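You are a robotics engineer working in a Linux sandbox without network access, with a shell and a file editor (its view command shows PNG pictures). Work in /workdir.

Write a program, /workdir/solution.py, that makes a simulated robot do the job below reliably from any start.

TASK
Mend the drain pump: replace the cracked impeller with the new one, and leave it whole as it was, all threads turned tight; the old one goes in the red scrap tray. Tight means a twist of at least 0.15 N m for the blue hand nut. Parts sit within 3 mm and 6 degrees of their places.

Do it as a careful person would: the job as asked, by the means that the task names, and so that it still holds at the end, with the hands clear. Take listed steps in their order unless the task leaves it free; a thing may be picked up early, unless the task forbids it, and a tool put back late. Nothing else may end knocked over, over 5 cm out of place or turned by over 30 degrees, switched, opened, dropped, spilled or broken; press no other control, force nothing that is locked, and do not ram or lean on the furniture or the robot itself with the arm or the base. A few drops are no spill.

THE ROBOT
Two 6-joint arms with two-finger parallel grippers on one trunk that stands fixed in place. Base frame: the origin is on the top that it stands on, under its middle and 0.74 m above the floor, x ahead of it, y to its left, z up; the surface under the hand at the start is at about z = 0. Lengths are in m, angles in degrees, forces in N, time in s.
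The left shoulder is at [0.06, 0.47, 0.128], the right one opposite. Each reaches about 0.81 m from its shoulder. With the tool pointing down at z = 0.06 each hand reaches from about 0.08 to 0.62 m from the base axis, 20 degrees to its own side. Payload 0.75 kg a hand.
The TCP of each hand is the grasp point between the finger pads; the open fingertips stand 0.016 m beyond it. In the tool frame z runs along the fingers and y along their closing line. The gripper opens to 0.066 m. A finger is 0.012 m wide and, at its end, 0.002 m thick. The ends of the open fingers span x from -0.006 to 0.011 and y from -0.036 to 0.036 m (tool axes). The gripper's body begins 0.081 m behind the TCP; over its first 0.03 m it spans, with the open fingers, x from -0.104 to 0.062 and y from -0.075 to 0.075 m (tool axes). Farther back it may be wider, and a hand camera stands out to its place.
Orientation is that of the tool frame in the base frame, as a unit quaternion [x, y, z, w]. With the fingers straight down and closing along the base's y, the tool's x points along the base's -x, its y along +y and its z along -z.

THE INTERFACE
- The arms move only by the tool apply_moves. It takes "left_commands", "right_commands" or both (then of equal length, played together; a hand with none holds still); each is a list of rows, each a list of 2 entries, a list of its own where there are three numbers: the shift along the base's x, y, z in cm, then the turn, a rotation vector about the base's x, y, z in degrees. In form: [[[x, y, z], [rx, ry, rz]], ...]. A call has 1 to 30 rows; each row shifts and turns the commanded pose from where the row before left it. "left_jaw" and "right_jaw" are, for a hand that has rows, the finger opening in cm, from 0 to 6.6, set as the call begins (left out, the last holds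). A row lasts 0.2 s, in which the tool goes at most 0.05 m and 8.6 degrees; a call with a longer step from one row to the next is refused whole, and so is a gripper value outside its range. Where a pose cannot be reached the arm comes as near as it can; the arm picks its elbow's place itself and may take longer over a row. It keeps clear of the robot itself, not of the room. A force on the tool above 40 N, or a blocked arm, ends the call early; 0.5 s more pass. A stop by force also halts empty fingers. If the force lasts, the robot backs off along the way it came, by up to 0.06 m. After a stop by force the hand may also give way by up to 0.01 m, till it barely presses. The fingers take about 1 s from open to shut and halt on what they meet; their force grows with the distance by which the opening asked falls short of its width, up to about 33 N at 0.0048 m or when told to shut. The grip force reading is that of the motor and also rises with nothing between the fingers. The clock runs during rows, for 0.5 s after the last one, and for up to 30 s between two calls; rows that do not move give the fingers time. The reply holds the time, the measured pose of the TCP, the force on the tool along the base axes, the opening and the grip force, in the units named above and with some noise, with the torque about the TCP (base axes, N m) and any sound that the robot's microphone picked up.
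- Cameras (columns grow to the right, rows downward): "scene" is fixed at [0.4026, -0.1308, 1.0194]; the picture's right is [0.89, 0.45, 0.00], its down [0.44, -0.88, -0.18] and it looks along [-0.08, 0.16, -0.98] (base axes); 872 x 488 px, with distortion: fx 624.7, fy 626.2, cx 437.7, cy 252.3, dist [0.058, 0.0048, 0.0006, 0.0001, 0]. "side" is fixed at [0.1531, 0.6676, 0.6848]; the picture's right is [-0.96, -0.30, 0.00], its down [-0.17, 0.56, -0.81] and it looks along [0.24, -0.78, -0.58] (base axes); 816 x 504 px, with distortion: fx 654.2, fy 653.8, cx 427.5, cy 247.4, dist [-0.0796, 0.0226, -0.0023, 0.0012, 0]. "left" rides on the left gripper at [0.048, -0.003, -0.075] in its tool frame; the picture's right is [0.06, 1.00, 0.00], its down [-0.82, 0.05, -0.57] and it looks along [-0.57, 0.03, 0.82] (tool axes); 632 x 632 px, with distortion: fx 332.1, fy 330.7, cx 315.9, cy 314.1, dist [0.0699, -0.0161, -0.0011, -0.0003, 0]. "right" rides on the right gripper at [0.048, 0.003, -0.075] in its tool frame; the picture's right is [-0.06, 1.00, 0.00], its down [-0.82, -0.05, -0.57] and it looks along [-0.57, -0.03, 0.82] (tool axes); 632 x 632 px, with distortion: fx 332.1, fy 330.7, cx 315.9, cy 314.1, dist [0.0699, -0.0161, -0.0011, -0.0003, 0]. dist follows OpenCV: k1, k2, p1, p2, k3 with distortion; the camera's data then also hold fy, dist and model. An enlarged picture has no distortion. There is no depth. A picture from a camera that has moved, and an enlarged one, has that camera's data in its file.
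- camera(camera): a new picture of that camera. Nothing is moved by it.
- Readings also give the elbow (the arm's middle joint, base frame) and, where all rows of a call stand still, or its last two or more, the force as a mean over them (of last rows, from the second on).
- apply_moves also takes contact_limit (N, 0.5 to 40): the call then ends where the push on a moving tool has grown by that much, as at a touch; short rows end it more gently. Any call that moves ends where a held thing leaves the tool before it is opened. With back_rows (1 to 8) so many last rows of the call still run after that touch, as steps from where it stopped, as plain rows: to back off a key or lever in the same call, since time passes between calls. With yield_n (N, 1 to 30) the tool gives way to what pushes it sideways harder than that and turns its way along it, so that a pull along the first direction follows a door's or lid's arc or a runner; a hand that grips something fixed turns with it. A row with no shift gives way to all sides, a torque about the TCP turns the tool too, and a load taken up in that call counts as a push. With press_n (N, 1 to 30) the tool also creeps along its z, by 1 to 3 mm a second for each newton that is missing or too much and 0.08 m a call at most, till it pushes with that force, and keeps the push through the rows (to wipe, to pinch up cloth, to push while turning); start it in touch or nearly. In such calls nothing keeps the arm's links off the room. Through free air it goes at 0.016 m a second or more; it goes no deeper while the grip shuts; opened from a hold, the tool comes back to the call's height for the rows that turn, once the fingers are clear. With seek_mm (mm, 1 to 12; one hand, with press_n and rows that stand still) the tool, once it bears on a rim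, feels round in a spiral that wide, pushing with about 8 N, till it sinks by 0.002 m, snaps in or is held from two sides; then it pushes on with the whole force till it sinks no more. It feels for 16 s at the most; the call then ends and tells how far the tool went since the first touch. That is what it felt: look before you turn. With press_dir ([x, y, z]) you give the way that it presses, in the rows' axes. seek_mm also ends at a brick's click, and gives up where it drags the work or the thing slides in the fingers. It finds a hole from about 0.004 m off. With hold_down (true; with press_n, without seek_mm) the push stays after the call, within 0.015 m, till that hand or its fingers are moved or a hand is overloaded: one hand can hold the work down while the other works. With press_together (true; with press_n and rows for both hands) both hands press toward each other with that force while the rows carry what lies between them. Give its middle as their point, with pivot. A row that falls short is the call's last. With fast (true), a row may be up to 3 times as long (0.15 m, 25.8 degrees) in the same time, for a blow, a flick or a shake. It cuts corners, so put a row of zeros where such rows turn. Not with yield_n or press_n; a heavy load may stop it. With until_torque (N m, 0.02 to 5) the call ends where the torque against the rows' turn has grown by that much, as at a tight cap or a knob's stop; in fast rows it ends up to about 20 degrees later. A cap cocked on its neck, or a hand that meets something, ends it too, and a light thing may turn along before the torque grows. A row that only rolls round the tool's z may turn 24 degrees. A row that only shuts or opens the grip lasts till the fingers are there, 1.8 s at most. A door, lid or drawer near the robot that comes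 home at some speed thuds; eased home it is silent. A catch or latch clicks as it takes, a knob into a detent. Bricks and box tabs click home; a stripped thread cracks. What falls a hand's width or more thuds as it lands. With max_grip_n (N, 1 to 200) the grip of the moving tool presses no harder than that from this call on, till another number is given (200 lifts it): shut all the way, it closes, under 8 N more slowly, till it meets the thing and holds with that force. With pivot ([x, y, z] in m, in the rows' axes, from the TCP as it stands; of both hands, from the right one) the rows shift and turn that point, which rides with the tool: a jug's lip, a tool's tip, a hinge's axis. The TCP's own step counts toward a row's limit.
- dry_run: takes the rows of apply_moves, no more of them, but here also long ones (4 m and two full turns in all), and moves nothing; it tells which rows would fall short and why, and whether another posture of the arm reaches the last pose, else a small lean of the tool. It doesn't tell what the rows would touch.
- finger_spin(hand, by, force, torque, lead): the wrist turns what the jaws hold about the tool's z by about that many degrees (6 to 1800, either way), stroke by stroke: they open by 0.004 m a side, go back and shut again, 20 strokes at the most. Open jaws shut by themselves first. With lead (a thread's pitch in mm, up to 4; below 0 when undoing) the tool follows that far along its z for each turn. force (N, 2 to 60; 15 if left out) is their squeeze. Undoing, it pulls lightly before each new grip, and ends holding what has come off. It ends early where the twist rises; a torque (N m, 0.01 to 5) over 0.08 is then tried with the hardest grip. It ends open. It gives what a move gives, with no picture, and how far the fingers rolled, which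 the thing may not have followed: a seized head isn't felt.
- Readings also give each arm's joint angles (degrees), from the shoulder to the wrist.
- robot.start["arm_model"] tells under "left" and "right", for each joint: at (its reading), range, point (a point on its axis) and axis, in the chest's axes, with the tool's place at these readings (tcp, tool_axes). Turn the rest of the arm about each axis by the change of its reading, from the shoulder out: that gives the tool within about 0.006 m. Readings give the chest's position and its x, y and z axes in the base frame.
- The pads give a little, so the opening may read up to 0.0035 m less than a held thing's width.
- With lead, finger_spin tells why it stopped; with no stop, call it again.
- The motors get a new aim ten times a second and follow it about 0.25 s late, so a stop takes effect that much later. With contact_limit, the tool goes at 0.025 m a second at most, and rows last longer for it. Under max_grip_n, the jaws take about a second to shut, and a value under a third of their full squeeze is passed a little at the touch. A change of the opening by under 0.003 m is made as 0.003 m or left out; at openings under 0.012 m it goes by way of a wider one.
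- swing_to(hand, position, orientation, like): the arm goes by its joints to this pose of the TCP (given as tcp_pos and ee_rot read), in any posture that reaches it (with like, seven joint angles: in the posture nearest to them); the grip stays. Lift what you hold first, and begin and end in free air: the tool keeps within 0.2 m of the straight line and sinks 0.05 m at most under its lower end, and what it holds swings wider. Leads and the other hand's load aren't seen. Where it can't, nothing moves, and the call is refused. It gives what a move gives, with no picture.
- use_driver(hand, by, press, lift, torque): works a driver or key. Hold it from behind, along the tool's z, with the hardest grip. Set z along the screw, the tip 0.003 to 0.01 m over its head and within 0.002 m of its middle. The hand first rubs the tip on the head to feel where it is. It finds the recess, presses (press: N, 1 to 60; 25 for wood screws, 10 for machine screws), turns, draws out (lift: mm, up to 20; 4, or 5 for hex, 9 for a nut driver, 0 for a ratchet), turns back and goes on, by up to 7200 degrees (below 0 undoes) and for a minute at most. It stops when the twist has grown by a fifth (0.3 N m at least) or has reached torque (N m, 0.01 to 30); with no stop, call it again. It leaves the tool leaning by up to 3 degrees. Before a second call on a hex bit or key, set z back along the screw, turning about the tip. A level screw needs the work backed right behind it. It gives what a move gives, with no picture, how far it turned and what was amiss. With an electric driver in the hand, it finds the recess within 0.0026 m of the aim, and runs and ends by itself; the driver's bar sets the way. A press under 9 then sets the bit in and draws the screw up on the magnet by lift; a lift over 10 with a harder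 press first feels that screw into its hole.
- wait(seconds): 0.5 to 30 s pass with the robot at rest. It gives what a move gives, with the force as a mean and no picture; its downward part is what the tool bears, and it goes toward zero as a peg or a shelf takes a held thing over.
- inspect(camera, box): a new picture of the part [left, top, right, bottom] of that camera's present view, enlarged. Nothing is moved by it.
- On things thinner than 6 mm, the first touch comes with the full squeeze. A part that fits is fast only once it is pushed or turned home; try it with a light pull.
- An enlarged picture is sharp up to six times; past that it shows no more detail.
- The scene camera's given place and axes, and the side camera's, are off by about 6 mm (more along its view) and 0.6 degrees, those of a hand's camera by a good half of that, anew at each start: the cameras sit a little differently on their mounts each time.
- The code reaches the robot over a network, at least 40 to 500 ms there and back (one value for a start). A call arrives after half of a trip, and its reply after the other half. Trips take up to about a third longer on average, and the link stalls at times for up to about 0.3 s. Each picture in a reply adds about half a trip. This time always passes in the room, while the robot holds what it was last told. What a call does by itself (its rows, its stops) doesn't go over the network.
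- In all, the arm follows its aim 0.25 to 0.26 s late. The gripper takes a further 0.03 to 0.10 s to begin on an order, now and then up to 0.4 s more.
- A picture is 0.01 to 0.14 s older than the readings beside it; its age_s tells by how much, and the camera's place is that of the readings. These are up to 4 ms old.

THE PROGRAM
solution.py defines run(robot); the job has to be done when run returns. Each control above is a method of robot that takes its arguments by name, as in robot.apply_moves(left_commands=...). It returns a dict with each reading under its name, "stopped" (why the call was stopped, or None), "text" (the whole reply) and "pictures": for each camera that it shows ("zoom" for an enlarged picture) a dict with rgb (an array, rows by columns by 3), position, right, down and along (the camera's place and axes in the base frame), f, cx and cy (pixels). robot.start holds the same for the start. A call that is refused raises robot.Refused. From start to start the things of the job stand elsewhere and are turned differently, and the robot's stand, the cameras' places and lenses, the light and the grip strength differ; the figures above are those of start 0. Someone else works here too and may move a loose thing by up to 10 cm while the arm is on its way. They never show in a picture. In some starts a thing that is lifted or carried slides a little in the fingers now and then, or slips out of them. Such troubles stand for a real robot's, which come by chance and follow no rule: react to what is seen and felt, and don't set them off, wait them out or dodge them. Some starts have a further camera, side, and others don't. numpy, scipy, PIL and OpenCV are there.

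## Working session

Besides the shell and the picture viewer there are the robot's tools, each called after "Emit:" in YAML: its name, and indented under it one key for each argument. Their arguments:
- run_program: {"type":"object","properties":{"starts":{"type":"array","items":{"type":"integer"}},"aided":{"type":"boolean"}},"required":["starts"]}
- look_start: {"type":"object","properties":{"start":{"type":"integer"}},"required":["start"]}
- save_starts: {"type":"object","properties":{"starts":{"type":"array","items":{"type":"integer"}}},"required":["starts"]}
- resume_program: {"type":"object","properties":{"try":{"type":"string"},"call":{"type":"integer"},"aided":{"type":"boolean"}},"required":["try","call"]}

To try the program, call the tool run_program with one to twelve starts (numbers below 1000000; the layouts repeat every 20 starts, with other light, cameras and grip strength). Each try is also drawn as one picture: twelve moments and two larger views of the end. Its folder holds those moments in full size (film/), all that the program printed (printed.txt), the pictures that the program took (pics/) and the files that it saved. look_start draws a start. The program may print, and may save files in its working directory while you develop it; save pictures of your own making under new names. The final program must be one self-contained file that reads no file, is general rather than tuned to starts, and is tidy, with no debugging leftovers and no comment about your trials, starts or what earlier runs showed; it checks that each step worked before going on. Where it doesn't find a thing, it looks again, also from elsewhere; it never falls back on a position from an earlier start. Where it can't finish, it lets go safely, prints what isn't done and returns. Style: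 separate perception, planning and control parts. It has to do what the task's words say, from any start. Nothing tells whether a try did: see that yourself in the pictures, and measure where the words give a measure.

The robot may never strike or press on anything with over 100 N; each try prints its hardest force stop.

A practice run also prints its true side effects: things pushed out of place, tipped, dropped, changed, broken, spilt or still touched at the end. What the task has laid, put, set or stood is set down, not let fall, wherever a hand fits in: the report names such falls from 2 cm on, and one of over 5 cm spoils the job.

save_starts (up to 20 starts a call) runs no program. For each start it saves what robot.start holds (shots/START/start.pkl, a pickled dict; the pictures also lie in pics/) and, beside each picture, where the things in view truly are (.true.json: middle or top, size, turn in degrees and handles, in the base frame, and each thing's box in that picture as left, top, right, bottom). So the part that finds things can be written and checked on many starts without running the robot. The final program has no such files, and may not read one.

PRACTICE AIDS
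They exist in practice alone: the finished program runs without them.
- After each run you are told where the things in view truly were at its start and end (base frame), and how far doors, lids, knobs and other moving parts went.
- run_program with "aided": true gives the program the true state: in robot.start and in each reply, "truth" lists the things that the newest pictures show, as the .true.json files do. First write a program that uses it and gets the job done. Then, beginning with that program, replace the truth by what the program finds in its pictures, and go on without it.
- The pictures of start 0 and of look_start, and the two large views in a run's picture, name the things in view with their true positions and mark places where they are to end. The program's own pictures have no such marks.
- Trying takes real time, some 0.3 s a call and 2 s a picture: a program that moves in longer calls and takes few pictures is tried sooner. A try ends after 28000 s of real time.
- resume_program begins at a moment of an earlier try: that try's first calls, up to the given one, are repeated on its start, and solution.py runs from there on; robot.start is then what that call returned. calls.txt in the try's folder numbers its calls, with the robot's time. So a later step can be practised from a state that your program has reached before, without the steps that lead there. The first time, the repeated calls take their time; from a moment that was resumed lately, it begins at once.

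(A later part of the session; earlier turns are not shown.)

```bash
cd /workdir && cat src/40_planning.py src/50_control.py
```

```text
# ======================================================================================
# Planning: postures, grasps and paths
# ======================================================================================

MOVING_JOINTS = [0, 1, 3, 4, 5, 6]  # the third of the seven readings belongs to no joint
ROLL_LIMIT = 162.0                  # how far the last joint is used, either way
STEEPEST = 58.0                     # how far the tool may lean
WAYS = [turn(z=angle) for angle in range(0, 360, 30)]


class Arm:
    """The kinematics of one arm."""

    def __init__(self, model, chest):
        self.start = np.array(model["at"])[MOVING_JOINTS]
        self.ranges = np.array(model["range"])[MOVING_JOINTS] + (6, -6)
        self.points = 1000 * (np.array(model["point"])[MOVING_JOINTS] + chest)
        self.axes = unit(np.array(model["axis"])[MOVING_JOINTS])
        self.tool = from_axes(model["tool_axes"], 1000 * np.add(model["tcp"], chest))
        self.shoulder, elbow, wrist = self.points[[1, 2, 4]]
        self.reach = np.linalg.norm(elbow - self.shoulder) + np.linalg.norm(wrist - elbow) - 18
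        self.wrist = transform(inverse(self.tool), wrist)
        self.roll_sign = np.sign(self.axes[5] @ self.tool[:3, 2])

    def links(self, joints):
        links = np.tile(np.eye(4), (6, 1, 1))
        links[:, :3, :3] = Rotation.from_rotvec(self.axes * (joints - self.start)[:, None], degrees=True).as_matrix()
        links[:, :3, 3] = self.points - np.einsum("nij,nj->ni", links[:, :3, :3], self.points)
        return np.array(list(accumulate(links, np.matmul)))

    def pose(self, joints):
        return self.links(joints)[-1] @ self.tool

    def solve(self, pose, joints):
        """The joint angles for a pose, starting from the given ones."""
        for _ in range(40):
            links = self.links(joints)
            reached = links[-1] @ self.tool
            miss = np.hstack(step_between(reached, pose))
            if np.abs(miss).max() < 1e-3:
                break
            axes = np.einsum("nij,nj->ni", links[:, :3, :3], self.axes)
            points = np.einsum("nij,nj->ni", links[:, :3, :3], self.points) + links[:, :3, 3]
            slopes = np.c_[np.radians(np.cross(axes, reached[:3, 3] - points)), axes]
            step = np.linalg.solve(slopes @ slopes.T + 1e-3 * np.eye(6), slopes @ miss)
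            joints = joints + step * min(1, 20 / np.abs(step).max())
        return joints

    def stretch(self, pose):
        return np.linalg.norm(transform(pose, self.wrist) - self.shoulder)

    def posture(self, pose):
        """The joint angles for a pose, or None if the arm can't take it up with ease."""
        if self.stretch(pose) > self.reach or np.linalg.norm(pose[:2, 3] - self.shoulder[:2]) < 130:
            return None
        joints = wrap(self.solve(pose, self.start))
        in_range = ((self.ranges[:, 0] < joints) & (joints < self.ranges[:, 1])).all()
        reached = np.abs(self.pose(joints) - pose).max() < 0.1
        return joints if in_range and reached and joints[4] > 12 else None

    def drawn_in(self, pose, slack=0.0):
        """The pose, drawn toward the shoulder as far as the arm's length asks."""
        outward = transform(pose, self.wrist) - self.shoulder
        excess = np.linalg.norm(outward[:2]) - np.sqrt(max((self.reach - slack) ** 2 - outward[2] ** 2, 0))
        return shift(*-unit(outward[:2]) * max(0, excess)) @ pose

    def raised(self, joints, height):
        """The posture with the tool lifted to a height."""
        pose = self.pose(joints)
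        return self.solve(self.drawn_in(shift(z=max(0, height - pose[2, 3])) @ pose), joints)

    def sweep(self, postures, stride=30.0):
        """Evenly spaced postures along straight moves of the joints."""
        path = []
        for start, end in zip(postures, postures[1:]):
            length = np.linalg.norm(self.pose(end)[:3, 3] - self.pose(start)[:3, 3])
            count = int(max(1, np.ceil(length / stride), np.ceil(np.abs(end - start).max() / 7)))
            path += [start + (end - start) * (k + 1) / count for k in range(count)]
        return path


@dataclass
class Plan:
    """How a part gets from where it is to its goal, or to a stopover from which it is taken anew."""
    hand: object
    hold: np.ndarray  # the tool's pose in the part's frame
    goal: np.ndarray
    is_stopover: bool = False


def hold_on(part, angle, lean):
    """The tool's pose in a part's frame, leaning about the line along which the fingers close."""
    dip = max(8, *-transform(turn(y=lean), np.array([[-8.7, 0, -8]]))[:, 2])  # of the fingertips under the pads
    return turn(z=angle) @ shift(z=part.grip_height - 16 + dip) @ turn(y=lean) @ shift(z=8) @ DOWN


def holds_on(part, pose):
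    """The ways to take a part as it lies, with the fingers closing along a level line."""
    if tilt(pose) < 10:
        leans = (0,) if part.thread and part.fitted and pose[2, 3] > 60 else range(-40, 41, 8)
        return [hold_on(part, angle - heading(pose), lean) for lean, angle in product(leans, range(0, 360, 15))]
    upward = np.degrees(np.arctan2(pose[2, 1], pose[2, 0]))
    angles = upward + np.arange(0, 360, 30 if tilt(pose) > 170 else 180)
    holds = [hold_on(part, angle, lean) @ shift(z=-2.5) for angle, lean in product(angles, range(-175, 181, 5))]
    points = np.vstack([gripper_points(part.opening), fingers(part.opening).corners])
    return [hold for hold in holds
            if tilt(pose @ hold @ DOWN) < STEEPEST and part.shape.distance(transform(hold, points)) > 1]


def headroom(part, pose):
    """How far a part is lifted straight up from a pose: clear of the pump, or of the things on the table."""
    return max(part.mouth + 8 - pose[2, 3], 10.0) if pose[2, 3] > 60 else 45.0


def awkwardness(arm, tool):
    strain = np.interp(arm.reach - arm.stretch(tool), (0, 30, 70), (18, 4, 0))
    return strain + np.interp(tilt(tool @ DOWN), (0, 32, 90), (0, 8, 40)) + 0.04 * abs(heading(tool @ DOWN))


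def lookout(bench, arm, place, height):
    """A pose from which the hand's camera sees a place, or None."""
    outward = np.degrees(np.arctan2(*(place[:2, 3] - arm.shoulder[:2])[::-1]))
    for standoff, rise, angle in product((20, 70, 120), (0, 40, 80), (0, outward, outward + 45, outward - 45)):
        wish = shift(*place[:2, 3], height + rise) @ turn(z=angle) @ shift(x=-standoff) @ DOWN
        tool = arm.drawn_in(wish, slack=10)
        sees, points = apart(tool, wish) < 70 or angle == outward, transform(tool, OPEN_GRIPPER)
        if sees and arm.posture(tool) is not None and bench.takes_in(points) and bench.clearance(points) > 25:
            return tool
    return None


def hardship(bench, hand, part, pose, hold):
    """What speaks against lifting a part from a pose, or lowering it there; infinite where that can't be done."""
    poses = [shift(z=headroom(part, pose)) @ pose, pose]
    points = np.vstack([transform(pose @ hold, gripper_points(part.opening)) for pose in poses])
    if (points[:, 2].min() < 6 or transform(pose @ hold, fingers(part.opening).corners)[:, 2].min() < 0.5
            or not bench.takes_in(points) or any(hand.arm.posture(pose @ hold) is None for pose in poses)):
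        return np.inf
    clearance = bench.clearance(points, but=part)
    cramp = np.interp(clearance, (6, 15), (6, 0)) if clearance > 6 else np.inf
    if pose[2, 3] < 60 or cramp == np.inf:
        return cramp
    views = [hand.preview(pose @ hold, part.grip_width).behind((part.shape, pose)) for pose in poses]
    in_sight = min(len(visible_edges(view, bench.pump_bodies(but=part), bench.pump)) for view in views)
    return cramp + 0.1 * max(0, 200 - in_sight) if in_sight > 1.5 * FEW_SAMPLES else np.inf


def transfers(bench, hands, part, start, goals):
    """The ways to take a part from a start to a goal, the easiest first. `goals` lists those for an arm and a hold."""
    plans, queue, hardships = [], [], {}
    for hand, hold in product(hands, holds_on(part, start)):
        if hand.arm.stretch(start @ hold) < hand.arm.reach:
            cost = awkwardness(hand.arm, start @ hold)
            for rank, goal in enumerate(goals(hand.arm, hold)):
                if hand.arm.stretch(goal @ hold) < hand.arm.reach and tilt(goal @ hold @ DOWN) < STEEPEST:
                    queue.append((cost + awkwardness(hand.arm, goal @ hold) + 0.01 * rank, len(plans), 0))
                    plans.append(Plan(hand, hold, goal))
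    heapify(queue)
    while queue:
        cost, index, ends_judged = heappop(queue)
        plan = plans[index]
        if ends_judged == 2:
            yield plan
            continue
        pose = (start, plan.goal)[ends_judged]
        key = plan.hand.side, (np.round(pose @ plan.hold, 2) + 0).tobytes()
        if key not in hardships:
            hardships[key] = hardship(bench, plan.hand, part, pose, plan.hold)
        if hardships[key] < np.inf:
            heappush(queue, (cost + hardships[key], index, ends_judged + 1))


def stopovers(part, spots, tilts, hold):
    """The poses, at these tilts, in which a held part can be left at the spots with the fingers closing level."""
    spin = turn(z=np.degrees(np.arctan2(hold[0, 1], hold[1, 1])))
    angles = sorted({wrap(side * angle) for side in SIDES for angle in tilts}, key=abs)
    poses = [part.on_table(turn(y=angle) @ spin) for angle in angles
             if tilt(turn(y=angle) @ spin @ hold @ DOWN) < STEEPEST]
    return [spot @ way @ pose for pose, spot, way in product(poses, spots, WAYS)]


def plan_transfer(bench, hands, part, goals):
    """The easiest way to a goal, or else to a stopover that leads there; None if there is neither.

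    At a stopover the part either stands upright for a new hold, or lies so that it can be stood up.
    """
    def easiest(start, goals):
        return next(transfers(bench, hands, part, start, goals), None)

    def leaving(spots, *tilts):
        return lambda arm, hold: stopovers(part, spots, tilts, hold)

    plan = easiest(part.pose, goals)
    if plan is not None:
        return plan
    arms = [hand.arm for hand in hands]
    spots = [spot for some in (arms, arms[:1], arms[1:]) for spot in free_spots(bench, some, part, 0)[:1]]
    standing = leaving([spot for spot in spots if easiest(spot, goals)], 0, part.rights)
    plan, tried = easiest(part.pose, standing), set()
    if plan is not None:
        return replace(plan, is_stopover=True)
    for plan in transfers(bench, hands, part, part.pose, leaving(spots, part.tilts[1])):
        key = (np.round(plan.goal[:3, 2:], 1) + 0).tobytes()
        if key not in tried and easiest(plan.goal, standing):
            return replace(plan, is_stopover=True)
        tried.add(key)
    return None


def place_to_leave(bench, hand):
    """The easiest pose in which a hand can leave its load on the table, upright if that can be done; or None."""
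    part, hold = hand.load, inverse(hand.held)
    poses = stopovers(part, free_spots(bench, [hand.arm], part, 0)[::3], (part.rights, *part.tilts), hold)
    poses.sort(key=lambda pose: tilt(pose) + awkwardness(hand.arm, pose @ hold))
    return next((pose for pose in poses if hardship(bench, hand, part, pose, hold) < np.inf), None)


def free_spots(bench, arms, part, angle, count=8):
    """Places on the bare table to stand a part, handy for the arms but away from other things, the best first."""
    upright = turn(z=angle)
    footprint = transform(upright, part.shape.corners[::2])
    usable = (mean_within(bench.bare, np.abs(footprint[:, :2]).max() + 15) > 0.98) & (GRID[..., 0] > 80)
    for arm in arms:
        distances = np.linalg.norm(GRID[..., :2] - arm.shoulder[:2], axis=2)
        usable &= (distances > 270) & (distances < 400 + 70 * len(arms))
    spots = []
    for place in GRID[::10, ::10][usable[::10, ::10]]:
        gap = bench.gap(footprint + place, but=part)
        if gap > 25:
            cost = abs(apart(shift(*place), bench.pump) - 200) + 8 * max(0, 60 - gap)
            spots.append((cost, shift(*place) @ upright))
    return [spot for _, spot in sorted(spots, key=lambda spot: spot[0])[:count]]


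def open_ways(bench, arms, part, length):
    """The directions in which a part can slide over the table by a length, those first that end in most room."""
    corners, ways = transform(part.pose, part.shape.corners), []
    for way in WAYS:
        gaps = [bench.gap(corners + run * way[:3, 0], but=part) for run in np.linspace(0, length, 7)]
        end = corners + length * way[:3, 0]
        if min(gaps[1:]) > min(gaps[0] - 1, 10) and end[:, 0].min() > 20 and bench.takes_in(end):
            distance = min(np.linalg.norm(end.mean(0)[:2] - arm.shoulder[:2]) for arm in arms)
            ways.append((0.4 * abs(distance - 370) - min(gaps[-1], 120), way))
    return [way for _, way in sorted(ways, key=lambda way: way[0])]


def plan_nudge(bench, hands, part, length=80.0):
    """The hand, and the poses at the ends of a stroke, whose fingertips push a part to more room; or None."""
    corners, gripper = transform(part.pose, part.shape.corners), gripper_points(part.radius)
    whole = np.vstack([gripper, fingers(part.radius).corners])
    leans = [np.eye(4), *[turn(*lean * way[:3, 0]) for lean in (15, 30) for way in WAYS[::2]]]
    for way, lean, flip in product(open_ways(bench, [hand.arm for hand in hands], part, length), leans, (0, 180)):
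        tool, ahead = lean @ way @ turn(z=flip) @ DOWN, way[:3, 0]
        tips = transform(tool, whole)[np.argsort(transform(tool, whole)[:, 2])[:4]]
        tool = shift(*corners.mean(0)[:2] - tips.mean(0)[:2], 8 - tips[:, 2].min()) @ tool
        clear = [run for run in range(0, 120, 5)
                 if part.shape.distance(transform(inverse(part.pose) @ shift(*-run * ahead) @ tool, whole)) > 10]
        stroke = [shift(*(run - clear[0]) * ahead) @ tool for run in np.linspace(0, length + 10, 7)] if clear else []
        poses = [shift(z=rise) @ pose for pose in stroke for rise in (0, 60)]
        points = np.vstack([whole[:0], *[transform(pose, whole) for pose in poses]])
        if poses and bench.takes_in(points) and bench.clearance(points, but=part) > 6:
            for hand in hands:
                if all(hand.arm.posture(pose) is not None for pose in (*poses[:2], *poses[-2:])):
                    return hand, stroke[0], stroke[-1]
    return None


def plan_path(bench, arm, start, end, points, load=None):
    """The lowest path to a posture over the end, on which the points, given in the tool's frame, stay clear."""
    for height in range(100, 380, 20):
        over_start, over_end = arm.raised(start, height), arm.raised(end, height)
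        crossing = [over_start, *arm.sweep([over_start, over_end], stride=15)]
        if bench.clearance(np.vstack([transform(arm.pose(joints), points) for joints in crossing]), load) > 20:
            break
    return arm.sweep([start, over_start, over_end])
# ======================================================================================
# Control: one hand
# ======================================================================================

PLAY = np.array([0.12, 1.1, 0.33, 0.08, 0.18, 0.12])  # how far each joint trails its aim through friction
SAG = np.array([0.0, -0.8, -0.3, 0.0, 0.0, 0.0])      # about how far above each joint its aim has to lie
NEAR_VIEW, WIDE_VIEW = (0.1, 0.03, 0.9, 0.83), (0, 0, 1, 1)


class Setback(Exception):
    """A step has not worked, and may be tried again."""


class Link:
    """The robot, with the latest of its readings."""

    def __init__(self, robot):
        self.robot, self.start, self.reply = robot, robot.start, robot.start

    def order(self, control, **arguments):
        try:
            self.reply = getattr(self.robot, control)(**arguments)
        except self.robot.Refused as refusal:
            raise Setback(f"a move was refused ({refusal})") from refusal
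        return self.reply

    def look(self, camera, window=WIDE_VIEW):
        size = np.shape(self.start["pictures"][camera]["rgb"])[1::-1]
        box = np.round(np.multiply(window, size * 2)).astype(int).tolist()
        return View(self.robot.inspect(camera=camera, box=box)["pictures"]["zoom"])


class Hand:
    """Moves one arm to true poses, making up for its play, its sag and the error of its readings."""

    def __init__(self, link, side):
        self.link, self.side = link, side
        self.arm = Arm(link.start["arm_model"][side], np.array(link.start["chest position"]))
        self.aim, self.bias = self.read_pose, SAG  # the commanded pose, and what each joint's aim needs on top
        self.adrift = True                         # whether the commanded pose is known only roughly
        self.offset, self.lean_error, self.roll_error = np.zeros(3), np.eye(4), np.eye(4)
        self.given_eye = self.eye = inverse(self.read_pose) @ View(link.start["pictures"][side]).camera
        self.first_view = link.look(side, NEAR_VIEW)
        self.load = self.held = None               # the part in the fingers, and its pose in the tool's frame
        self.resting_pose = shift(self.arm.shoulder[0] + 230, self.arm.shoulder[1], 300) @ DOWN
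        self.resting = self.aligned = False

    # ---- readings

    def reading(self, name):
        return np.array(self.link.reply[f"{self.side}_{name}"])

    @property
    def read_pose(self):
        return from_axes(Rotation.from_quat(self.reading("ee_rot")).as_matrix().T, 1000 * self.reading("tcp_pos"))

    @property
    def joints(self):
        return self.arm.solve(self.read_pose, self.reading("joint angles")[MOVING_JOINTS])

    @property
    def opening(self):
        return 1000 * float(self.reading("gripper_width"))

    def grips(self, part):
        return abs(self.opening - part.grip_width + 1) < 3.5

    @property
    def pose(self):
        return self.true_pose(self.read_pose)

    def true_pose(self, read):
        return placed(self.lean_error @ read @ self.roll_error, read[:3, 3] + self.offset)

    def as_read(self, true):
        return placed(inverse(self.lean_error) @ true @ inverse(self.roll_error), true[:3, 3] - self.offset)

    # ---- the camera

    def look(self, window=NEAR_VIEW):
        view = self.link.look(self.side, window)
        return self.attach(view, self.true_pose(view.camera @ inverse(self.given_eye)))

    def attach(self, view, tool, opening=None):
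        view.tool, view.camera, view.screens = tool, tool @ self.eye, [(fingers(opening or self.opening), tool)]
        return view

    def preview(self, tool, opening):
        """A view with the camera's place and bounds as they would be at a pose."""
        return self.attach(copy(self.first_view), tool, opening)

    def correct(self, view, true):
        """Takes in that the tool truly stood at this pose when the view was taken."""
        read = self.as_read(view.tool)
        self.roll_error = turn(z=heading(inverse(read) @ true))
        self.lean_error = placed(true @ inverse(read @ self.roll_error), np.zeros(3))
        self.offset, self.aligned = true[:3, 3] - read[:3, 3], True
        self.attach(view, true)

    # ---- moves

    def send(self, aims, opening=None, turn_limit=8.4, **options):
        """Takes the commanded pose through the aims, in rows that are short enough."""
        if opening is not None:
            options[f"{self.side}_jaw"] = min(opening, FULL_OPENING) / 10
        rows, ends = [], [self.aim]
        for aim in aims:
            move, rotation = step_between(ends[-1], aim)
            count = int(max(1, np.ceil(np.linalg.norm(move) / 48), np.ceil(np.linalg.norm(rotation) / turn_limit)))
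            for left in range(count, 0, -1):
                move, rotation = step_between(ends[-1], aim)
                move, rotation = np.round(move / left, 1), np.round(rotation / left, 2)
                rows.append([(move / 10).round(2).tolist(), rotation.tolist()])
                ends.append(stepped(ends[-1], move, rotation))
        for first in range(0, len(rows), 30):
            reply = self.link.order("apply_moves", **{f"{self.side}_commands": rows[first:first + 30]}, **options)
            self.aim = ends[min(first + 30, len(rows))]
            if reply["stopped"] or "out of reach" in reply["text"]:
                self.aim, self.adrift = self.read_pose, True
                if "until_torque" in options and "torque grew" in (reply["stopped"] or ""):
                    return
                raise Setback(f"the {self.side} hand was held up ({reply['stopped'] or 'out of reach'})")

    def lag(self):
        """How far each joint trails its aim, the bias apart."""
        joints = self.joints
        return self.arm.solve(self.aim, joints) - joints - self.bias

    def follow(self, path, learning=0.5, **options):
        """Moves through postures. Each joint's aim leads it by its play, in the way that it goes."""
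        start = posture = self.joints
        lead, way, aims = np.clip(self.lag(), -0.6 * PLAY, 0.6 * PLAY), np.zeros(6), []
        for joints in path:
            moves = np.abs(joints - posture) > (0.05, 0.07, 0.1, 0.1, 0.1, 0.1)
            way = np.where(moves, np.sign(joints - posture), way)
            lead, posture = np.where(moves, way * PLAY, lead), np.where(moves, joints, posture)
            aims.append(self.arm.pose(posture + lead + self.bias))
        self.send(aims, **options)
        lag, has_moved = self.lag(), (way != 0) & (np.abs(self.joints - start) > 0.1)
        friction = np.where(has_moved, way * PLAY, np.clip(lag, -0.7 * PLAY, 0.7 * PLAY))
        self.bias = np.clip(self.bias + learning * (lag - friction), SAG - 2.5, SAG + 2.5)

    def move(self, target, stride=25.0, **options):
        """Moves the tool along a straight line."""
        start, path = self.read_pose, [self.joints]
        move, rotation = step_between(start, self.as_read(target))
        count = int(max(1, np.ceil(np.linalg.norm(move) / stride), np.ceil(np.linalg.norm(rotation) / 6)))
        for share in np.linspace(0, 1, count + 1)[1:]:
            path.append(self.arm.solve(stepped(start, share * move, share * rotation), path[-1]))
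        self.follow(path[1:], **options)

    def settle(self, target, aside=0.6):
        """Moves to a pose, and corrects until the readings agree. Returns the distance that remains."""
        for _ in range(6):
            move, rotation = step_between(self.pose, target)
            if np.linalg.norm(move[:2]) < aside and abs(move[2]) < 1.5 and np.linalg.norm(rotation) < 0.8:
                break
            self.move(target)
            if self.reading("contact_force")[2] > 20:
                self.relax()
                raise Setback(f"the {self.side} hand has come to bear on something")
        return np.linalg.norm(step_between(self.pose, target)[0])

    def travel(self, bench, target):
        """Goes to a pose over everything that stands in the way."""
        end = self.arm.posture(self.as_read(target))
        if end is None:
            end = wrap(self.arm.solve(self.as_read(target), self.arm.start))
        points = [gripper_points(self.opening), fingers(self.opening).corners]
        if self.load:
            points += [transform(self.held, np.vstack([self.load.shape.corners, self.load.shape.edges[::4, :3]]))]
        self.resting = False
        self.follow(plan_path(bench, self.arm, self.joints, end, np.vstack(points), self.load), learning=1)
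        self.follow(self.arm.sweep([self.joints, end]))

    def rest(self, bench):
        """Goes out of the way. There, in free air, a commanded pose that is adrift is set anew."""
        if not self.resting:
            self.travel(bench, self.resting_pose)
            self.resting = True
        if self.adrift:
            aim = self.as_read(self.resting_pose)
            reply = self.link.order("swing_to", hand=self.side, position=(aim[:3, 3] / 1000).tolist(),
                                    orientation=Rotation.from_matrix(aim[:3, :3]).as_quat().tolist(),
                                    like=self.reading("joint angles").tolist())
            self.aim, self.bias, self.adrift = aim, SAG, bool(reply["stopped"])

    def lift(self, height, **options):
        self.move(shift(z=height) @ self.pose, **options)

    def creep(self, target, step, force, lag=8.0):
        """Goes up or down the target's plumb line in steps. Tells whether something held it back before the target."""
        start = self.pose[2, 3] - target[2, 3]
        for height in np.linspace(start, 0, int(np.ceil(abs(start) / step)) + 1)[1:]:
            self.move(shift(z=height) @ target, learning=0)
            resistance = np.sign(start) * np.array([self.reading("contact_force")[2],
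                                                    self.pose[2, 3] - target[2, 3] - height])
            if (resistance > (force, lag)).any():
                return True
        return False

    def relax(self, **options):
        """Stops pushing against what the hand touches, and against the joints' friction, through which they creep."""
        self.send([self.arm.pose(self.joints + self.bias)], **options)

    def set_jaws(self, opening, **options):
        self.send([self.aim], opening=opening, **options)

    def grip(self, part):
        self.set_jaws(0)
        self.relax()
        if not self.grips(part):
            part.lose()
            raise Setback(f"the fingers didn't close on the {part.name}")

    def let_go(self):
        self.relax()
        part, self.load = self.load, None
        part.pose = self.pose @ self.held
        self.set_jaws(part.opening)

    @property
    def twist(self):
        """The last joint's angle, counted anticlockwise as seen from behind the hand."""
        return -self.arm.roll_sign * self.joints[5]

    def roll(self, angle, rise=0.0, rate=23.0, **options):
        """Turns the tool about its own axis, anticlockwise as seen from behind it."""
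        shares = np.linspace(0, 1, int(abs(angle) / rate) + 2)[1:]
        aims = [shift(z=rise * share) @ self.aim @ turn(z=-angle * share) for share in shares]
        self.send(aims, turn_limit=23.5, **options)
```

```bash
cd /workdir && cat src/34_parts.py; cat dev/t54.py dev/t58.py dev/e_drop.py; cat dev/lib.py
```

```text
# ======================================================================================
# Perception: the parts, and what is known of the bench
# ======================================================================================

CLEAR, FAIR = 0.75, 0.55  # qualities of a match: one that needs no second search, and one that is still believed
FEW_SAMPLES = 60          # a match for the pump with fewer edge samples isn't believed
WORK_AREA = (440, 570)    # how far the hands go beyond the pump, and to either side of the trunk


@dataclass(eq=False)
class Part:
    name: str
    shape: Shape
    colour: Callable
    radius: float        # of the patch that it makes, seen from above
    grip_height: float   # of the TCP over its underside
    grip_width: float
    seat: np.ndarray     # its place in the pump's frame
    mouth: float         # the height in the pump at which it begins to slide onto its place
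    period: float        # the turn after which it looks the same; 0 if it is round
    tilts: tuple         # at which it can lie on the table
    rights: float        # the tilt from which it surely settles upright
    thread: float = 0.0  # how far over its seat its thread takes hold
    fitted: bool = True  # whether it is in the pump
    seated: bool = True  # whether it sits there as it should
    pose: np.ndarray = None

    @property
    def opening(self):
        return self.grip_width + 16

    @property
    def middle(self):
        return np.array([0, 0, self.shape.corners[:, 2].max() / 2])

    def spun(self, pose, spacing):
        """The pose, turned about the part's axis in all the ways that look different."""
        return [pose @ turn(z=angle) for angle in np.arange(0, max(self.period, 1), spacing)]

    def nearest(self, pose, other):
        """Of all poses that look the same as this one, the nearest to the other."""
        spin = heading(inverse(other) @ pose)
        return pose @ turn(z=(wrap(spin, self.period) if self.period else 0) - spin)

    def on_table(self, rotation):
        """The pose in which the part, turned so, touches the table with its middle over the origin."""
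        pose = rotation @ shift(*-self.middle)
        return shift(z=-transform(pose, self.shape.corners)[:, 2].min()) @ pose

    def lying(self, place, angle):
        """The poses in which the part can lie at a place, tilted by an angle."""
        poses = [self.on_table(pose) for pose in self.spun(turn(y=angle), 15 if angle == 0 else 30)]
        return [place @ turn(z=way) @ pose for pose in poses for way in range(0, 360, 20 if angle % 180 else 360)]

    def take_pose(self, match):
        """Takes its pose from a match, if that can be believed."""
        if match.quality < FAIR or match.samples < 40:
            return False
        pose = levelled(match.pose) if tilt(match.pose) < 6 else match.pose
        self.pose = pose if self.pose is None else self.nearest(pose, self.pose)
        return True

    def lose(self):
        self.pose, self.fitted, self.seated = None, False, False


class Bench:
    """Where the pump, its parts and the other things stand."""

    def __init__(self, shoulders):
        self.fixtures = [TRUNK, *[(PEDESTAL, shift(*shoulder[:2])) for shoulder in shoulders]]
        self.nuts = [Part("hand nut", NUT, is_blue, 13.5, 23.5, 27, seat, 118.3, 0, (0, 90, 180), 12, thread=7)
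                     for seat in NUT_SEATS]
        self.cover = Part("cover", COVER, is_grey, 38, 55, 27, COVER_SEAT, 118.3, 180, (0, 117, 180), 35)
        self.sieve = Part("sieve", SIEVE, is_green, 35, 26, 33, SIEVE_SEAT, 94, 0, (0, 127, 180), 45)
        self.old_impeller = Part("cracked impeller", IMPELLER, is_brown, 26, 27, 15, IMPELLER_SEAT, 98.3, 60,
                                 (0, 132), 45)
        self.new_impeller = replace(self.old_impeller, name="new impeller", colour=is_white, fitted=False, seated=False)
        self.parts = [*self.nuts, self.cover, self.sieve, self.old_impeller, self.new_impeller]
        self.pump = self.tray = self.leaflet = self.bare = None

    def place_pump(self, pose):
        self.pump = pose
        for part in self.parts:
            if part.fitted:
                part.pose = pose @ part.seat

    def pump_bodies(self, but=None):
        """The pump with the parts that are in it, in its own frame."""
        return alone(PUMP) + [(part.shape, inverse(self.pump) @ part.pose)
                              for part in self.parts if part.fitted and part is not but]

    def bodies(self, but=None):
        bodies = [*self.fixtures, self.leaflet, (PUMP, self.pump), (TRAY, self.tray)]
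        bodies += [(part.shape, part.pose) for part in self.parts if part is not but]
        return [body for body in bodies if body is not None and body[1] is not None]

    def takes_in(self, points):
        """Whether the points lie over that part of the table on which the work is done."""
        return bool((points[:, 0] < self.pump[0, 3] + WORK_AREA[0]).all() and (abs(points[:, 1]) < WORK_AREA[1]).all())

    def in_tray(self, part):
        return (np.abs(transform(inverse(self.tray) @ part.pose, part.middle)) < (55, 45, 25)).all()

    def gap(self, points, but=None):
        """The least distance from the points to anything on the table."""
        return min(shape.distance(transform(inverse(pose), points)) for shape, pose in self.bodies(but))

    def clearance(self, points, but=None):
        return min(points[:, 2].min(), self.gap(points, but))

    def is_twin(self, part, pose):
        """Whether what was seen at a pose is the other part of the same shape."""
        twins = [twin for twin in self.parts if twin.shape is part.shape and twin is not part and twin.pose is not None]
        return any(np.linalg.norm((pose - twin.pose)[:3] @ (*part.middle, 1)) < 20 for twin in twins)


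def calibrate_eye(view, opening):
    """The camera's true pose on the tool, from where the fingers show; None if they don't show clearly."""
    guesses = [shift(*view.camera[:3, 2] * depth) @ view.tool for depth in (-8, -4, 0, 4, 8)]
    background = view.only(lambda red, blue, light: light > -1)
    background.screens = []
    match = search(background, alone(finger_edges(opening)), guesses, (5, 5, 5, 0.6, 0.6, 0.6), reach=40, keep=5)
    return inverse(match.pose) @ view.camera if match.quality > 0.93 else None


def match_pump(view, bodies, pump):
    """The pump's match in a hand's view: near where it is expected, or else wherever the arm's errors allow."""
    spread, wide_spread = (6, 6, 6, 2, 2, 3), (12, 12, 10, 3, 3, 4)
    match = best(fit(view, bodies, pump, spread, CLOSE), search(view, bodies, [pump], spread, reach=24))
    for leans, enough in (((-3, 0, 3), CLEAR), (range(-9, 10, 3), 0.7)):
        if match.quality < enough:
            guesses = [shift(z=rise) @ about(view.tool[:3, 3], turn(x, y, z)) @ pump
                       for rise, x, y, z in product((-5, 5), leans, leans, range(-8, 9, 4))]
            wide = search(view, bodies, guesses, wide_spread, reach=110, keep=4 * len(leans))
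            match = best_supported(match, wide, fit(view, bodies, wide.pose, wide_spread))
    return match


def right_way_round(view, match):
    """Of a match for the closed pump and its half turn, the one that more of the picture speaks for."""
    other = fit(view, CLOSED_PUMP, match.pose @ turn(z=180), (6, 6, 6, 2, 2, 3), reaches=(3, 2, 2))
    return best_supported(match, other)


def match_part(view, part, reach):
    """The match for a loose part near its pose, in any heading."""
    bodies, spread = alone(part.shape), (10, 10, 4, 1, 1, 6)
    guesses = [shift(z=rise) @ part.pose for rise in (0, -4, 4)]
    match = search(view, bodies, guesses, spread, reach)
    if match.quality > CLEAR:
        return match
    guesses = [shift(z=rise) @ pose for pose in part.spun(part.pose, 7.5) for rise in (-8, -3, 3, 8)]
    return best(match, search(view, bodies, guesses, spread, reach, keep=6))


def in_colour(view, part, match):
    """The match, or a void one if the picture doesn't have the part's colour there, be it in shade."""
    pixels = view.pixels(transform(match.pose, visible_edges(view, alone(part.shape), match.pose)[:, :3]))
    if len(pixels) < 20:
        return NO_MATCH
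    columns, rows = np.round(0.85 * pixels + 0.15 * pixels.mean(0)).astype(int).T
    coloured = view.mask(lambda red, blue, light: part.colour(red, blue, light + 0.5))
    return match if coloured[rows, columns].mean() > 0.25 else NO_MATCH


def match_stray(view, bench, part, places):
    """The match for a part that lies in any way near one of the places."""
    bodies, spread = alone(part.shape), (10, 10, 6, 3, 3, 10)
    matches = [search(view, bodies, part.lying(shift(z=rise) @ place, angle), spread, reach=40)
               for place, angle, rise in product(places, part.tilts, (-5, 5))]
    matches = [in_colour(view, part, match) for match in matches if not bench.is_twin(part, match.pose)]
    return best_supported(NO_MATCH, *matches)


def match_fallen_back(view, part, pump):
    """The match for a part that has come to rest at or over its place in the pump, perhaps askew."""
    seat, leans = pump @ part.seat, [(0, 0), (12, 0), (-12, 0), (0, 12), (0, -12)]
    guesses = [shift(z=rise) @ pose @ turn(*lean) for pose in part.spun(seat, 15)
               for rise, lean in product(np.arange(0, part.mouth - seat[2, 3] + 6, 6), leans)]
    return in_colour(view, part, search(view, alone(part.shape), guesses, (8, 8, 6, 8, 8, 8), reach=50, keep=10))


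def match_fitted(view, part, pump):
    """The match for a part in the pump: on its seat, unless the picture clearly shows it stuck on its way down."""
    bodies, seat = alone(part.shape), placed(levelled(part.pose), (pump @ part.seat)[:3, 3])
    seated = search(view, bodies, [seat], (1, 1, 0.3, 0.5, 0.5, 3), reach=4)
    stuck = search(view, bodies, [shift(z=rise) @ part.pose for rise in (0, 3, 6, -3)], (1, 1, 4, 2, 2, 3), 6, keep=4)
    return in_colour(view, part, stuck if stuck.quality > seated.quality + 0.1 else seated)


def match_held(view, part, held):
    """The match, in the tool's frame, for a part that may have slid or swivelled between the fingers."""
    into_tool, view = inverse(view.tool), copy(view)
    view.camera, view.screens = into_tool @ view.camera, [(shape, into_tool @ pose) for shape, pose in view.screens]

    def among(depths, swivels, reach):
        guesses = [shift(z=depth) @ about((0, 0, 8), turn(y=swivel)) @ centred(held)
                   for depth, swivel in product(depths, swivels)]
        return search(view, alone(part.shape), guesses, (3, 0.6, 3, 0.8, 3, 4), reach, keep=5)

    match = among((0, -2, 2), (0, -5, 5), reach=24)
    return match if match.quality > 0.65 else best(match, among(range(-8, 17, 3), range(-30, 31, 6), reach=40))


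def centred(held):
    """A pose in the tool's frame as the flat fingers force it: the part's axis midway between them."""
    axis = held[:3, 2]
    return placed(turn(*np.degrees(np.cross(axis, unit(axis * (1, 0, 1))))) @ held, held[:3, 3] * (1, 0, 1))


def stray_places(view, bench, part):
    """Patches of a part's colour that no other thing on the bench accounts for."""
    eye, places = view.camera[:3, 3], patches(view, part.colour, part.radius, part.middle[2])
    others = [(shape, inverse(pose)) for shape, pose in bench.bodies(but=part)]
    return [place for place in places if bench.takes_in(transform(place, ring(40, 0)[:, :3])) and not any(
        shape.hides(transform(into_shape, eye), transform(into_shape @ place, part.middle[None]), 4)[0]
        for shape, into_shape in others)]
import sys,time; sys.path.insert(0,'/workdir/dev')
from lib import *
import lib
from multiprocessing import Pool
def hs(T): return f'{np.round(T[:3,3]).astype(int)} t{tilt(T@DOWN):.0f} y{heading(T@DOWN):.0f}'
_fv=None
def job(run,i):
    global _fv
    j=lib._U(open(f'/workdir/runs/{run}/job{i}.pkl','rb')).load()[0]
    if _fv is None:
        for n in range(8,30):
            v,D=load('027_start40',n)
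            if v.rgb.shape[0]==v.rgb.shape[1] and v.focal[0]/v.size[0]>0.6: _fv=v; break
    B=Bench([h.arm.shoulder for h in j.hands]); j.bench.fixtures=B.fixtures
    for p,q in zip(j.bench.parts,B.parts): p.rights=q.rights; p.tilts=q.tilts
    for h in j.hands:
        if not hasattr(h,'first_view'): h.first_view=_fv; h.adrift=False
    return j
def goals_for(j,part,kind):
    b=j.bench
    if kind=='off':
        spots={h.arm:free_spots(b,[h.arm],part,heading(part.pose)) for h in j.hands}; return lambda arm,hold:spots[arm]
    if kind=='scrap':
        floor=b.tray@shift(z=TRAY_FLOOR); return lambda arm,hold:[floor@w for w in WAYS]
    seat=b.pump@shift(z=part.thread)@part.seat; g=[seat@turn(z=a) for a in range(0,360,15 if part.thread else part.period or 360)]
    return lambda arm,hold:g if tilt(hold@DOWN)<FIRM_LEAN else []
def show(p,part): return None if p is None else f'{p.hand.side[0]} {hs(part.pose@p.hold)}>{hs(p.goal@p.hold)}'+(f' STOP tilt{tilt(p.goal):.0f}' if p.is_stopover else '')
def one(run):
    out=[run]
    for i,(k,kind) in {1:(0,'off'),2:(1,'off'),3:(2,'off'),4:(3,'off'),5:(4,'scrap'),6:(5,'on'),7:(3,'on'),8:(2,'on'),9:(0,'on'),10:(1,'on')}.items():
        try: j=job(run,i)
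        except Exception as e: continue
        part=j.bench.parts[k]
        if part.pose is None: continue
        t=time.process_time(); p=plan_transfer(j.bench,j.hands,part,goals_for(j,part,kind))
        dt=time.process_time()-t
        if p is not None and tilt(p.hold@DOWN)>25 or p is None or p.is_stopover or dt>3: out.append(f'  {i} {show(p,part)} {dt:.1f}s')
    return '\n'.join(out)
if __name__=='__main__':
    runs=sorted(os.path.basename(r) for r in glob.glob('/workdir/runs/03[01]_*'))
    with Pool(2) as P:
        for o in P.map(one,runs): print(o)
import sys; sys.path.insert(0,'/workdir/dev')
from t54 import *
CASES=[(9,0,'on'),(8,2,'on'),(7,3,'on'),(5,4,'scrap'),(6,5,'on')]
def trial(seed):
    rng=np.random.default_rng(seed); run=rng.choice(['030_start42','030_start54','030_start57','030_start58','030_start63','030_start65','030_start69','030_start75','030_start76','030_start79'])
    i,k,kind=CASES[seed%5]; j=job(run,i); b=j.bench; part=b.parts[k]; part.lose()
    ang=part.tilts[1]
    while True:
        r,a=rng.uniform(60,260),rng.uniform(0,6.28); pose=shift(b.pump[0,3]+r*np.cos(a),b.pump[1,3]+r*np.sin(a))@turn(z=rng.uniform(0,360))@part.on_table(turn(y=ang))
        pts=transform(pose,part.shape.corners)
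        if pose[0,3]>40 and min(s.distance(transform(inverse(p),pts)) for s,p in b.bodies())>3 and not (np.abs(transform(inverse(b.tray),pose[:3,3]))[:2]<70).all(): break
    part.pose=pose; out=[]; t=time.process_time(); gap=min(s.distance(transform(inverse(p),pts)) for s,p in b.bodies(part))
    for _ in range(4):
        p=plan_transfer(b,j.hands,part,goals_for(j,part,kind))
        if p is None:
            why={}
            for h in j.hands:
                for hold in holds_on(part,part.pose):
                    if tilt(hold@DOWN)>105 and ang<180: continue
                    T=part.pose@hold; P=transform(T,gripper_points(part.opening))
                    w='tab' if P[:,2].min()<6 or transform(T,fingers(part.opening).corners)[:,2].min()<1.5 else 'obst' if b.clearance(P,part)<6 else 'far' if h.arm.stretch(T)>h.arm.reach else 'post' if h.arm.posture(T) is None else 'ok' if hardship(b,h,part,part.pose,hold)<99 else 'lift'
                    why[h.side[0]+w]=why.get(h.side[0]+w,0)+1
            out.append('NONE '+' '.join(f'{k}{v}' for k,v in sorted(why.items()) if 'tab' not in k)); break
        out.append(f'{p.hand.side[0]}{tilt(part.pose@p.hold@DOWN):.0f}>{tilt(p.goal@p.hold@DOWN):.0f}'+(f'@{tilt(p.goal):.0f}' if p.is_stopover else ''))
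        if not p.is_stopover: break
        part.pose=p.goal if tilt(p.goal)>60 else shift(*p.goal[:2,3])@turn(z=heading(p.goal))
    return f'{part.name[:8]:8} {ang:3d} {seed:3d} {run[-2:]} {np.round(pose[:2,3]).astype(int)} gap{gap:.0f} {" ".join(out)} {time.process_time()-t:.0f}s'
if __name__=='__main__':
    with Pool(2) as P: print('\n'.join(sorted(P.map(trial,range(int(sys.argv[1]),int(sys.argv[2])),1))))

# fault injection: the fingers let a carried part go at a random moment, at most once a step
_rng=None; _armed=[False]
_follow0=Hand.follow
def _follow(self,path,learning=0.5,**k):
    if self.load and learning==1 and _armed[0]:
        _armed[0]=False
        cut=int(_rng.integers(1,len(path)+1)); _follow0(self,path[:cut],learning=0)
        _p('DROP',self.load.name,_hs(self.pose))
        more=path[cut:cut+3]
        if more: _follow0(self,more,learning=0,opening=self.load.opening)
        self.set_jaws(self.load.opening)
        raise Setback(f'injected drop of the {self.load.name}')
    return _follow0(self,path,learning,**k)
Hand.follow=_follow
_attempt0=Job.attempt
def _attempt(self,step,*a):
    global _rng
    _rng=_rng or np.random.default_rng(int(abs(np.sum(_B.start['left_joint angles'])*1e3+np.sum(_B.start['pictures']['scene']['position'])*1e6)))
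    _armed[0]=_rng.random()<0.4
    return _attempt0(self,step,*a)
Job.attempt=_attempt
"""dev helpers: loads the program's parts into this namespace"""
import glob,pickle,sys,os
for _f in sorted(glob.glob('/workdir/src/*.py')): exec(compile(open(_f).read(),_f,'exec'))
np.set_printoptions(linewidth=200,suppress=True,precision=2)
from mont import mont
def sh(T): return f'{np.round(T[:3,3],1)} r{np.round(turn_of(T),1)}'
def overlay(view,bodies,pose,blockers=(),im=None,k=2):
    if im is None: im=cv2.resize(view.rgb[...,::-1].astype(np.uint8),None,fx=k,fy=k,interpolation=cv2.INTER_CUBIC)
    e=moved_edges(pose,visible_edges(view.behind(*blockers),bodies,pose)); e=e[view.contains(view.pixels(e[:,:3]))]
    if len(e)==0: return im
    u,n=view.project(e); off,w=view.nearest_edges(u,n,2)
    for p,o,ww in zip(u,off,w):
        cv2.circle(im,tuple(np.round(((p+.5)*k-.5)*16).astype(int)),int(11*k),(0,255,0) if ww>0.5 and abs(o)<0.8 else (0,255,255) if ww>0 and abs(o)<0.8 else (0,0,255),-1,cv2.LINE_AA,4)
    return im
def mm(T): T=T.copy(); T[:3,3]*=1e3; return T
def dims(items,model,p,free,reaches=(6,4,3,2,2)):
    """items: (view,pose,spread,blockers); coordinate-free joint fit of dimensions and poses"""
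    p=dict(p); poses=[i[1] for i in items]; nf=len(free)
    for reach in reaches:
      for it in range(2):
        B=model(p); Bk=[model({**p,k:p[k]+0.05}) for k in free]; N=nf+6*len(items); H=np.zeros((N,N)); g=np.zeros(N); R=[]
        for i,(v,T0,sp,bl) in enumerate(items):
            T=poses[i]; e=moved_edges(T,visible_edges(v,B,T)); e=e[v.contains(v.pixels(e[:,:3]))]; u,n=v.project(e); r,w=v.nearest_edges(u,n,reach); R.append(r[w>.5])
            d=transform(inverse(v.camera),e[:,:3])[:,2:]; G=np.c_[n*v.focal,((v.centre-u)*n).sum(1)]/d@v.camera[:3,:3].T
            Jm=np.zeros((len(r),N)); Jm[:,nf+6*i:nf+6*i+6]=np.c_[G,np.radians(np.cross(e[:,:3]-T[:3,3],G))]
            from scipy.spatial import cKDTree
            for k in range(nf):
                f=moved_edges(T,visible_edges(v,Bk[k],T)); dd,j=cKDTree(f*[1,1,1,5,5,5]).query(e*[1,1,1,5,5,5]); dv=f[j,:3]-e[:,:3]
                Jm[:,k]=np.where(dd<0.3,(dv*G).sum(1)/0.05,0)
            W=w/(1+(r/(0.25*reach))**2)**2; H+=Jm.T@(W[:,None]*Jm); g+=Jm.T@(W*r)
            s=slice(nf+6*i,nf+6*i+6); K=np.diag(1/np.square(sp,dtype=float)); H[s,s]+=K; g[s]-=K@np.hstack(step_between(T0,T))
        H[:nf,:nf]+=np.eye(nf); x=np.linalg.solve(H,g)
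        for k in range(nf): p[free[k]]+=x[k]
        poses=[stepped(T,x[nf+6*i:nf+6*i+3],x[nf+6*i+3:nf+6*i+6]) for i,T in enumerate(poses)]
    sd=np.sqrt(np.diag(np.linalg.inv(H))); print('med',np.median(np.abs(np.hstack(R))).round(2),' '.join(f'{k}={p[k]:.2f}({s:.2f})' for k,s in zip(free,sd)))
    return p,poses
def rest(k): return pickle.load(open(glob.glob(f'/workdir/runs/01[45]_start{k}/rest.pkl')[0],'rb'))
def bgr(v): return np.clip(v.rgb[...,::-1],0,255).astype(np.uint8).copy()
def wide(ims,out,cols,w):
    t=[cv2.resize(i,(w,int(w*ims[0].shape[0]/ims[0].shape[1])),interpolation=cv2.INTER_AREA) for i in ims]
    for k,i in enumerate(t): cv2.putText(i,str(k),(4,16),0,0.5,(0,255,255),1)
    while len(t)%cols: t.append(0*t[0])
    cv2.imwrite(out,np.vstack([np.hstack(t[i:i+cols]) for i in range(0,len(t),cols)]))
class _U(pickle.Unpickler):
    def persistent_load(s,k): return globals().get(k)
def load(run,n):
    D=_U(open(f'/workdir/runs/{run}/s{n:03d}.pkl','rb')).load(); c=D['camera']
    v=View(dict(rgb=D['rgb'],f=D['focal'][0],fy=D['focal'][1],cx=D['centre'][0]+.5,cy=D['centre'][1]+.5,right=c[:3,0],down=c[:3,1],along=c[:3,2],position=c[:3,3]/1e3))
    v.tool=D['tool']; v.screens=D['screens']; return v,D
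def name(D): return [k for k,v in globals().items() if v is D['bodies'][0][0]][0]
```

```bash
cd /workdir && nproc && (time python3 dev/t54.py) 2>&1 | tail -60
```

```text
2
030_start42
030_start52
030_start54
030_start57
030_start58
030_start63
030_start65
030_start69
030_start73
030_start75
030_start76
030_start79
031_start52
031_start73
031_start80
031_start81
031_start82
031_start84
  10 r [  48 -109   20] t41 y41>[143  95  25] t38 y-60 STOP tilt12 1.5s
031_start86
  9 r [547  -1  20] t37 y22>[137  58  23] t35 y30 STOP tilt90 1.7s
031_start88
031_start91
031_start94
031_start97
031_start98

real	0m41.881s
user	1m6.459s
sys	0m3.287s
```

```bash
cd /workdir && cat dev/harness.py; cat dev/build.py; cat dev/drops.py
```

```text
# ---------------- development harness (appended to the program by dev/build.py) ----------------
import pickle as _pk, io as _io, os as _os, time as _time, traceback as _tb, functools as _ft
np.set_printoptions(linewidth=220,suppress=True,precision=1)
class _Bot:
    def __init__(s,r): s.r=r; s.start=r.start; s.Refused=r.Refused; s.n=0; s.t=r.start.get('time',0); s.truth=None; s.last=r.start
    def __getattr__(s,k):
        f=getattr(s.r,k)
        def g(**a):
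            s.n+=1; r=f(**a); s.t=r.get('time',s.t); s.truth=r.get('truth',s.truth); s.last=r
            if r.get('stopped'): _p('STOP',r['stopped'])
            if 'sound' in r['text'].lower() or 'heard' in r['text'].lower(): _p('SOUND',[l for l in r['text'].splitlines() if 'sound' in l.lower() or 'heard' in l.lower()])
            return r
        return g
_B=None; _depth=[0]; _views=[0]
_log=open('log.txt','w',buffering=1); _print=print
def _p(*a): _print(f'{_B.n:4d} {_B.t:6.1f}'+'  '*_depth[0],*a,file=_log)
def print(*a,**k):
    _p('!!',*a); _print(_B.n,*[str(x)[:600 if 'File' in str(x) else 130] for x in a],**k)
    if 'Setback' in str(a[:1]) and _B.start.get('truth'): _truth()
def _sh(T): return 'None' if T is None else f'{np.round(T[:3,3],1)} r{np.round(turn_of(T),1)}'
def _hs(T): return f'{np.round(T[:3,3],1)} lean{np.round(np.degrees(T[:2,2]),1)} yaw{heading(T@DOWN):.0f}'
class _P(_pk.Pickler):
    def persistent_id(s,o):
        if o is _B: return '_B'
        if isinstance(o,(type,Shape)) or callable(o):
            for k,v in globals().items():
                if v is o and not k.startswith('_'): return k
class _U(_pk.Unpickler):
    def persistent_load(s,k): return globals()[k]
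def _dump(o,f):
    with open(f,'wb') as h: _P(h).dump(o)
def _wrap(owner,name,before=None,after=None,indent=False):
    f=getattr(owner,name) if owner else globals()[name]
    @_ft.wraps(f)
    def g(*a,**k):
        if before: before(*a,**k)
        _depth[0]+=indent
        try: r=f(*a,**k)
        finally: _depth[0]-=indent
        if after: after(r,*a,**k)
        return r
    if owner: setattr(owner,name,g)
    else: globals()[name]=g
def _searched(m,view,bodies,guesses,spread,reach=30,keep=3):
    names={id(v):k for k,v in globals().items() if isinstance(v,Shape)}
    d=step_between(guesses[0],m.pose); _p(f'search#{_views[0]}',names.get(id(bodies[0][0]),'?'),len(bodies),f'q={m.quality:.2f} n={m.samples} d',d[0],d[1],'at',m.pose[:3,3])
    _dump(dict(rgb=view.rgb.astype(np.uint8),focal=view.focal,centre=view.centre,camera=view.camera,tool=getattr(view,'tool',None),screens=view.screens,bodies=bodies,guesses=guesses,spread=spread,reach=reach,keep=keep,match=m),f's{_views[0]:03d}.pkl'); _views[0]+=1
_wrap(None,'search',after=_searched)
_wrap(None,'plan_transfer',after=lambda p,b,h,part,*a:_p('plan',p and (p.hand.side,_hs(part.pose@p.hold),'->',_hs(p.goal@p.hold),p.is_stopover)))
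_wrap(Hand,'correct',after=lambda r,h,*a:_p('corr',h.offset,turn_of(h.lean_error),round(turn_of(h.roll_error)[2],1),'at',_hs(h.pose),'held '+_sh(DOWN@h.held) if h.load else ''))
_wrap(Hand,'travel',after=lambda r,h,b,t,**k:_p('travel',h.side,_hs(t),'miss',step_between(t,h.pose)[0],'bias',h.bias))
_wrap(Hand,'settle',after=lambda r,h,t,**k:_p('settle miss',*step_between(t,h.pose)))
def _moved(r,h,t,**k):
    if k.get('learning')==0: _p('  step miss',step_between(t,h.pose)[0],'z',round(h.pose[2,3],1),'F',h.reading('contact_force'))
_wrap(Hand,'move',after=_moved)
_wrap(Hand,'roll',after=lambda r,h,a,**k:_p('roll',round(a),_hs(h.pose),'F',h.reading('contact_force'),'T',h.reading('wrist_torque').tolist(),'w',round(h.opening,1)))
for _c,_n,_f in [(c,n,f) for c in (Job,Surveyor) for n,f in vars(c).items()]+[(Hand,'let_go',Hand.let_go)]:
    if callable(_f) and not _n.startswith('_') and _n not in('steps','attempt','wind_back','plan','take_bearings','check_load','spot','sight','follow_thread','stand_clear','overviews','nearest_hand','correct_by_pump','look_at_scene','find'):
        _wrap(_c,_n,before=lambda j,*a,_n=_n,**k:_p('>',_n,*[x.name if isinstance(x,Part) else f'{x.side} w={x.opening:.1f}' for x in a if isinstance(x,(Part,Hand))]),indent=True)
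def _truth(only=''):
    r=_B.inspect(camera='scene',box=[0,0,800,480])
    _p('TRUTH',[(t['name'][-8:],[round(1e3*x) for x in t['centre']],t['yaw'],t['tilt']) for t in r.get('truth',[]) if 'centre' in t and only in t['name'] and 'leaf' not in t['name']])
_run=run
def run(robot):
    global _B
    _B=_Bot(robot)
    if RESUME:
        job,_B.n=_U(open(f'/workdir/runs/{RESUME[0]}/job{RESUME[1]}.pkl','rb')).load(); first=RESUME[1]
        before=[h.read_pose for h in job.hands]; job.eyes.link.reply=_B.wait(seconds=0.5)
        for h,was in zip(job.hands,before):
            if np.abs(h.read_pose-was)[:3,3].max()>(8 if h.resting else 3): return print('RESUME DIVERGED',h.side,_sh(was),_sh(h.read_pose))
    else: job,first=Job(_B),0
    try:
        if 'experiment' in globals(): return experiment(job)
        for i,(_,step,arguments) in enumerate(job.steps()):
            if i<first: continue
            _dump((job,_B.n),f'job{i}.pkl'); _p(f'=== step {i}')
            if i>=UNTIL: break
            if not job.attempt(step,*arguments): print('FAILED at step',i); break
        else: print('DONE')
    except Exception: print(''.join(l for l in _tb.format_exc().splitlines(True) if 'File' in l and ', in g' not in l)[-500:],_tb.format_exc()[-200:])
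"""build.py final | build.py dev [run step] [until=N] [exp=file]"""
import sys,glob
src='\n\n'.join(open(f).read() for f in sorted(glob.glob('/workdir/src/*.py')))
if sys.argv[1]=='dev':
    kw=dict(a.split('=') for a in sys.argv[2:] if '=' in a); pos=[a for a in sys.argv[2:] if '=' not in a]
    src+=f"\n\nRESUME={(pos[0],int(pos[1])) if pos else None}\nUNTIL={kw.get('until',99)}\n"+open('/workdir/dev/harness.py').read()
    if 'exp' in kw: src+=open(kw['exp']).read()
    if pos: print([l for l in open(f'/workdir/runs/{pos[0]}/log.txt') if f'=== step {pos[1]}\n' in l])
open('/workdir/solution.py','w').write(src); compile(src,'s','exec')
import glob,re,sys,ast
for r in sorted(glob.glob(f'/workdir/runs/{sys.argv[1]}_*')):
    L=open(r+'/log.txt').read().splitlines(); last=''
    for i,l in enumerate(L):
        if 'DROP' in l: last=re.sub(r'\s+',' ',l.split('DROP')[1].split('lean')[0])
        if 'TRUTH' in l:
            T=ast.literal_eval(l.split('TRUTH ')[1]); odd=[(t[0][-5:],t[1],t[3]) for t in T if t[3]>3]
            why=L[i-1].split('Setback: ')[-1][:34]
            if 'injected' in why or 'left the' in L[i-1]: print(r[-2:],l.split()[0],last if 'injected' in why else 'REAL',odd)
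```

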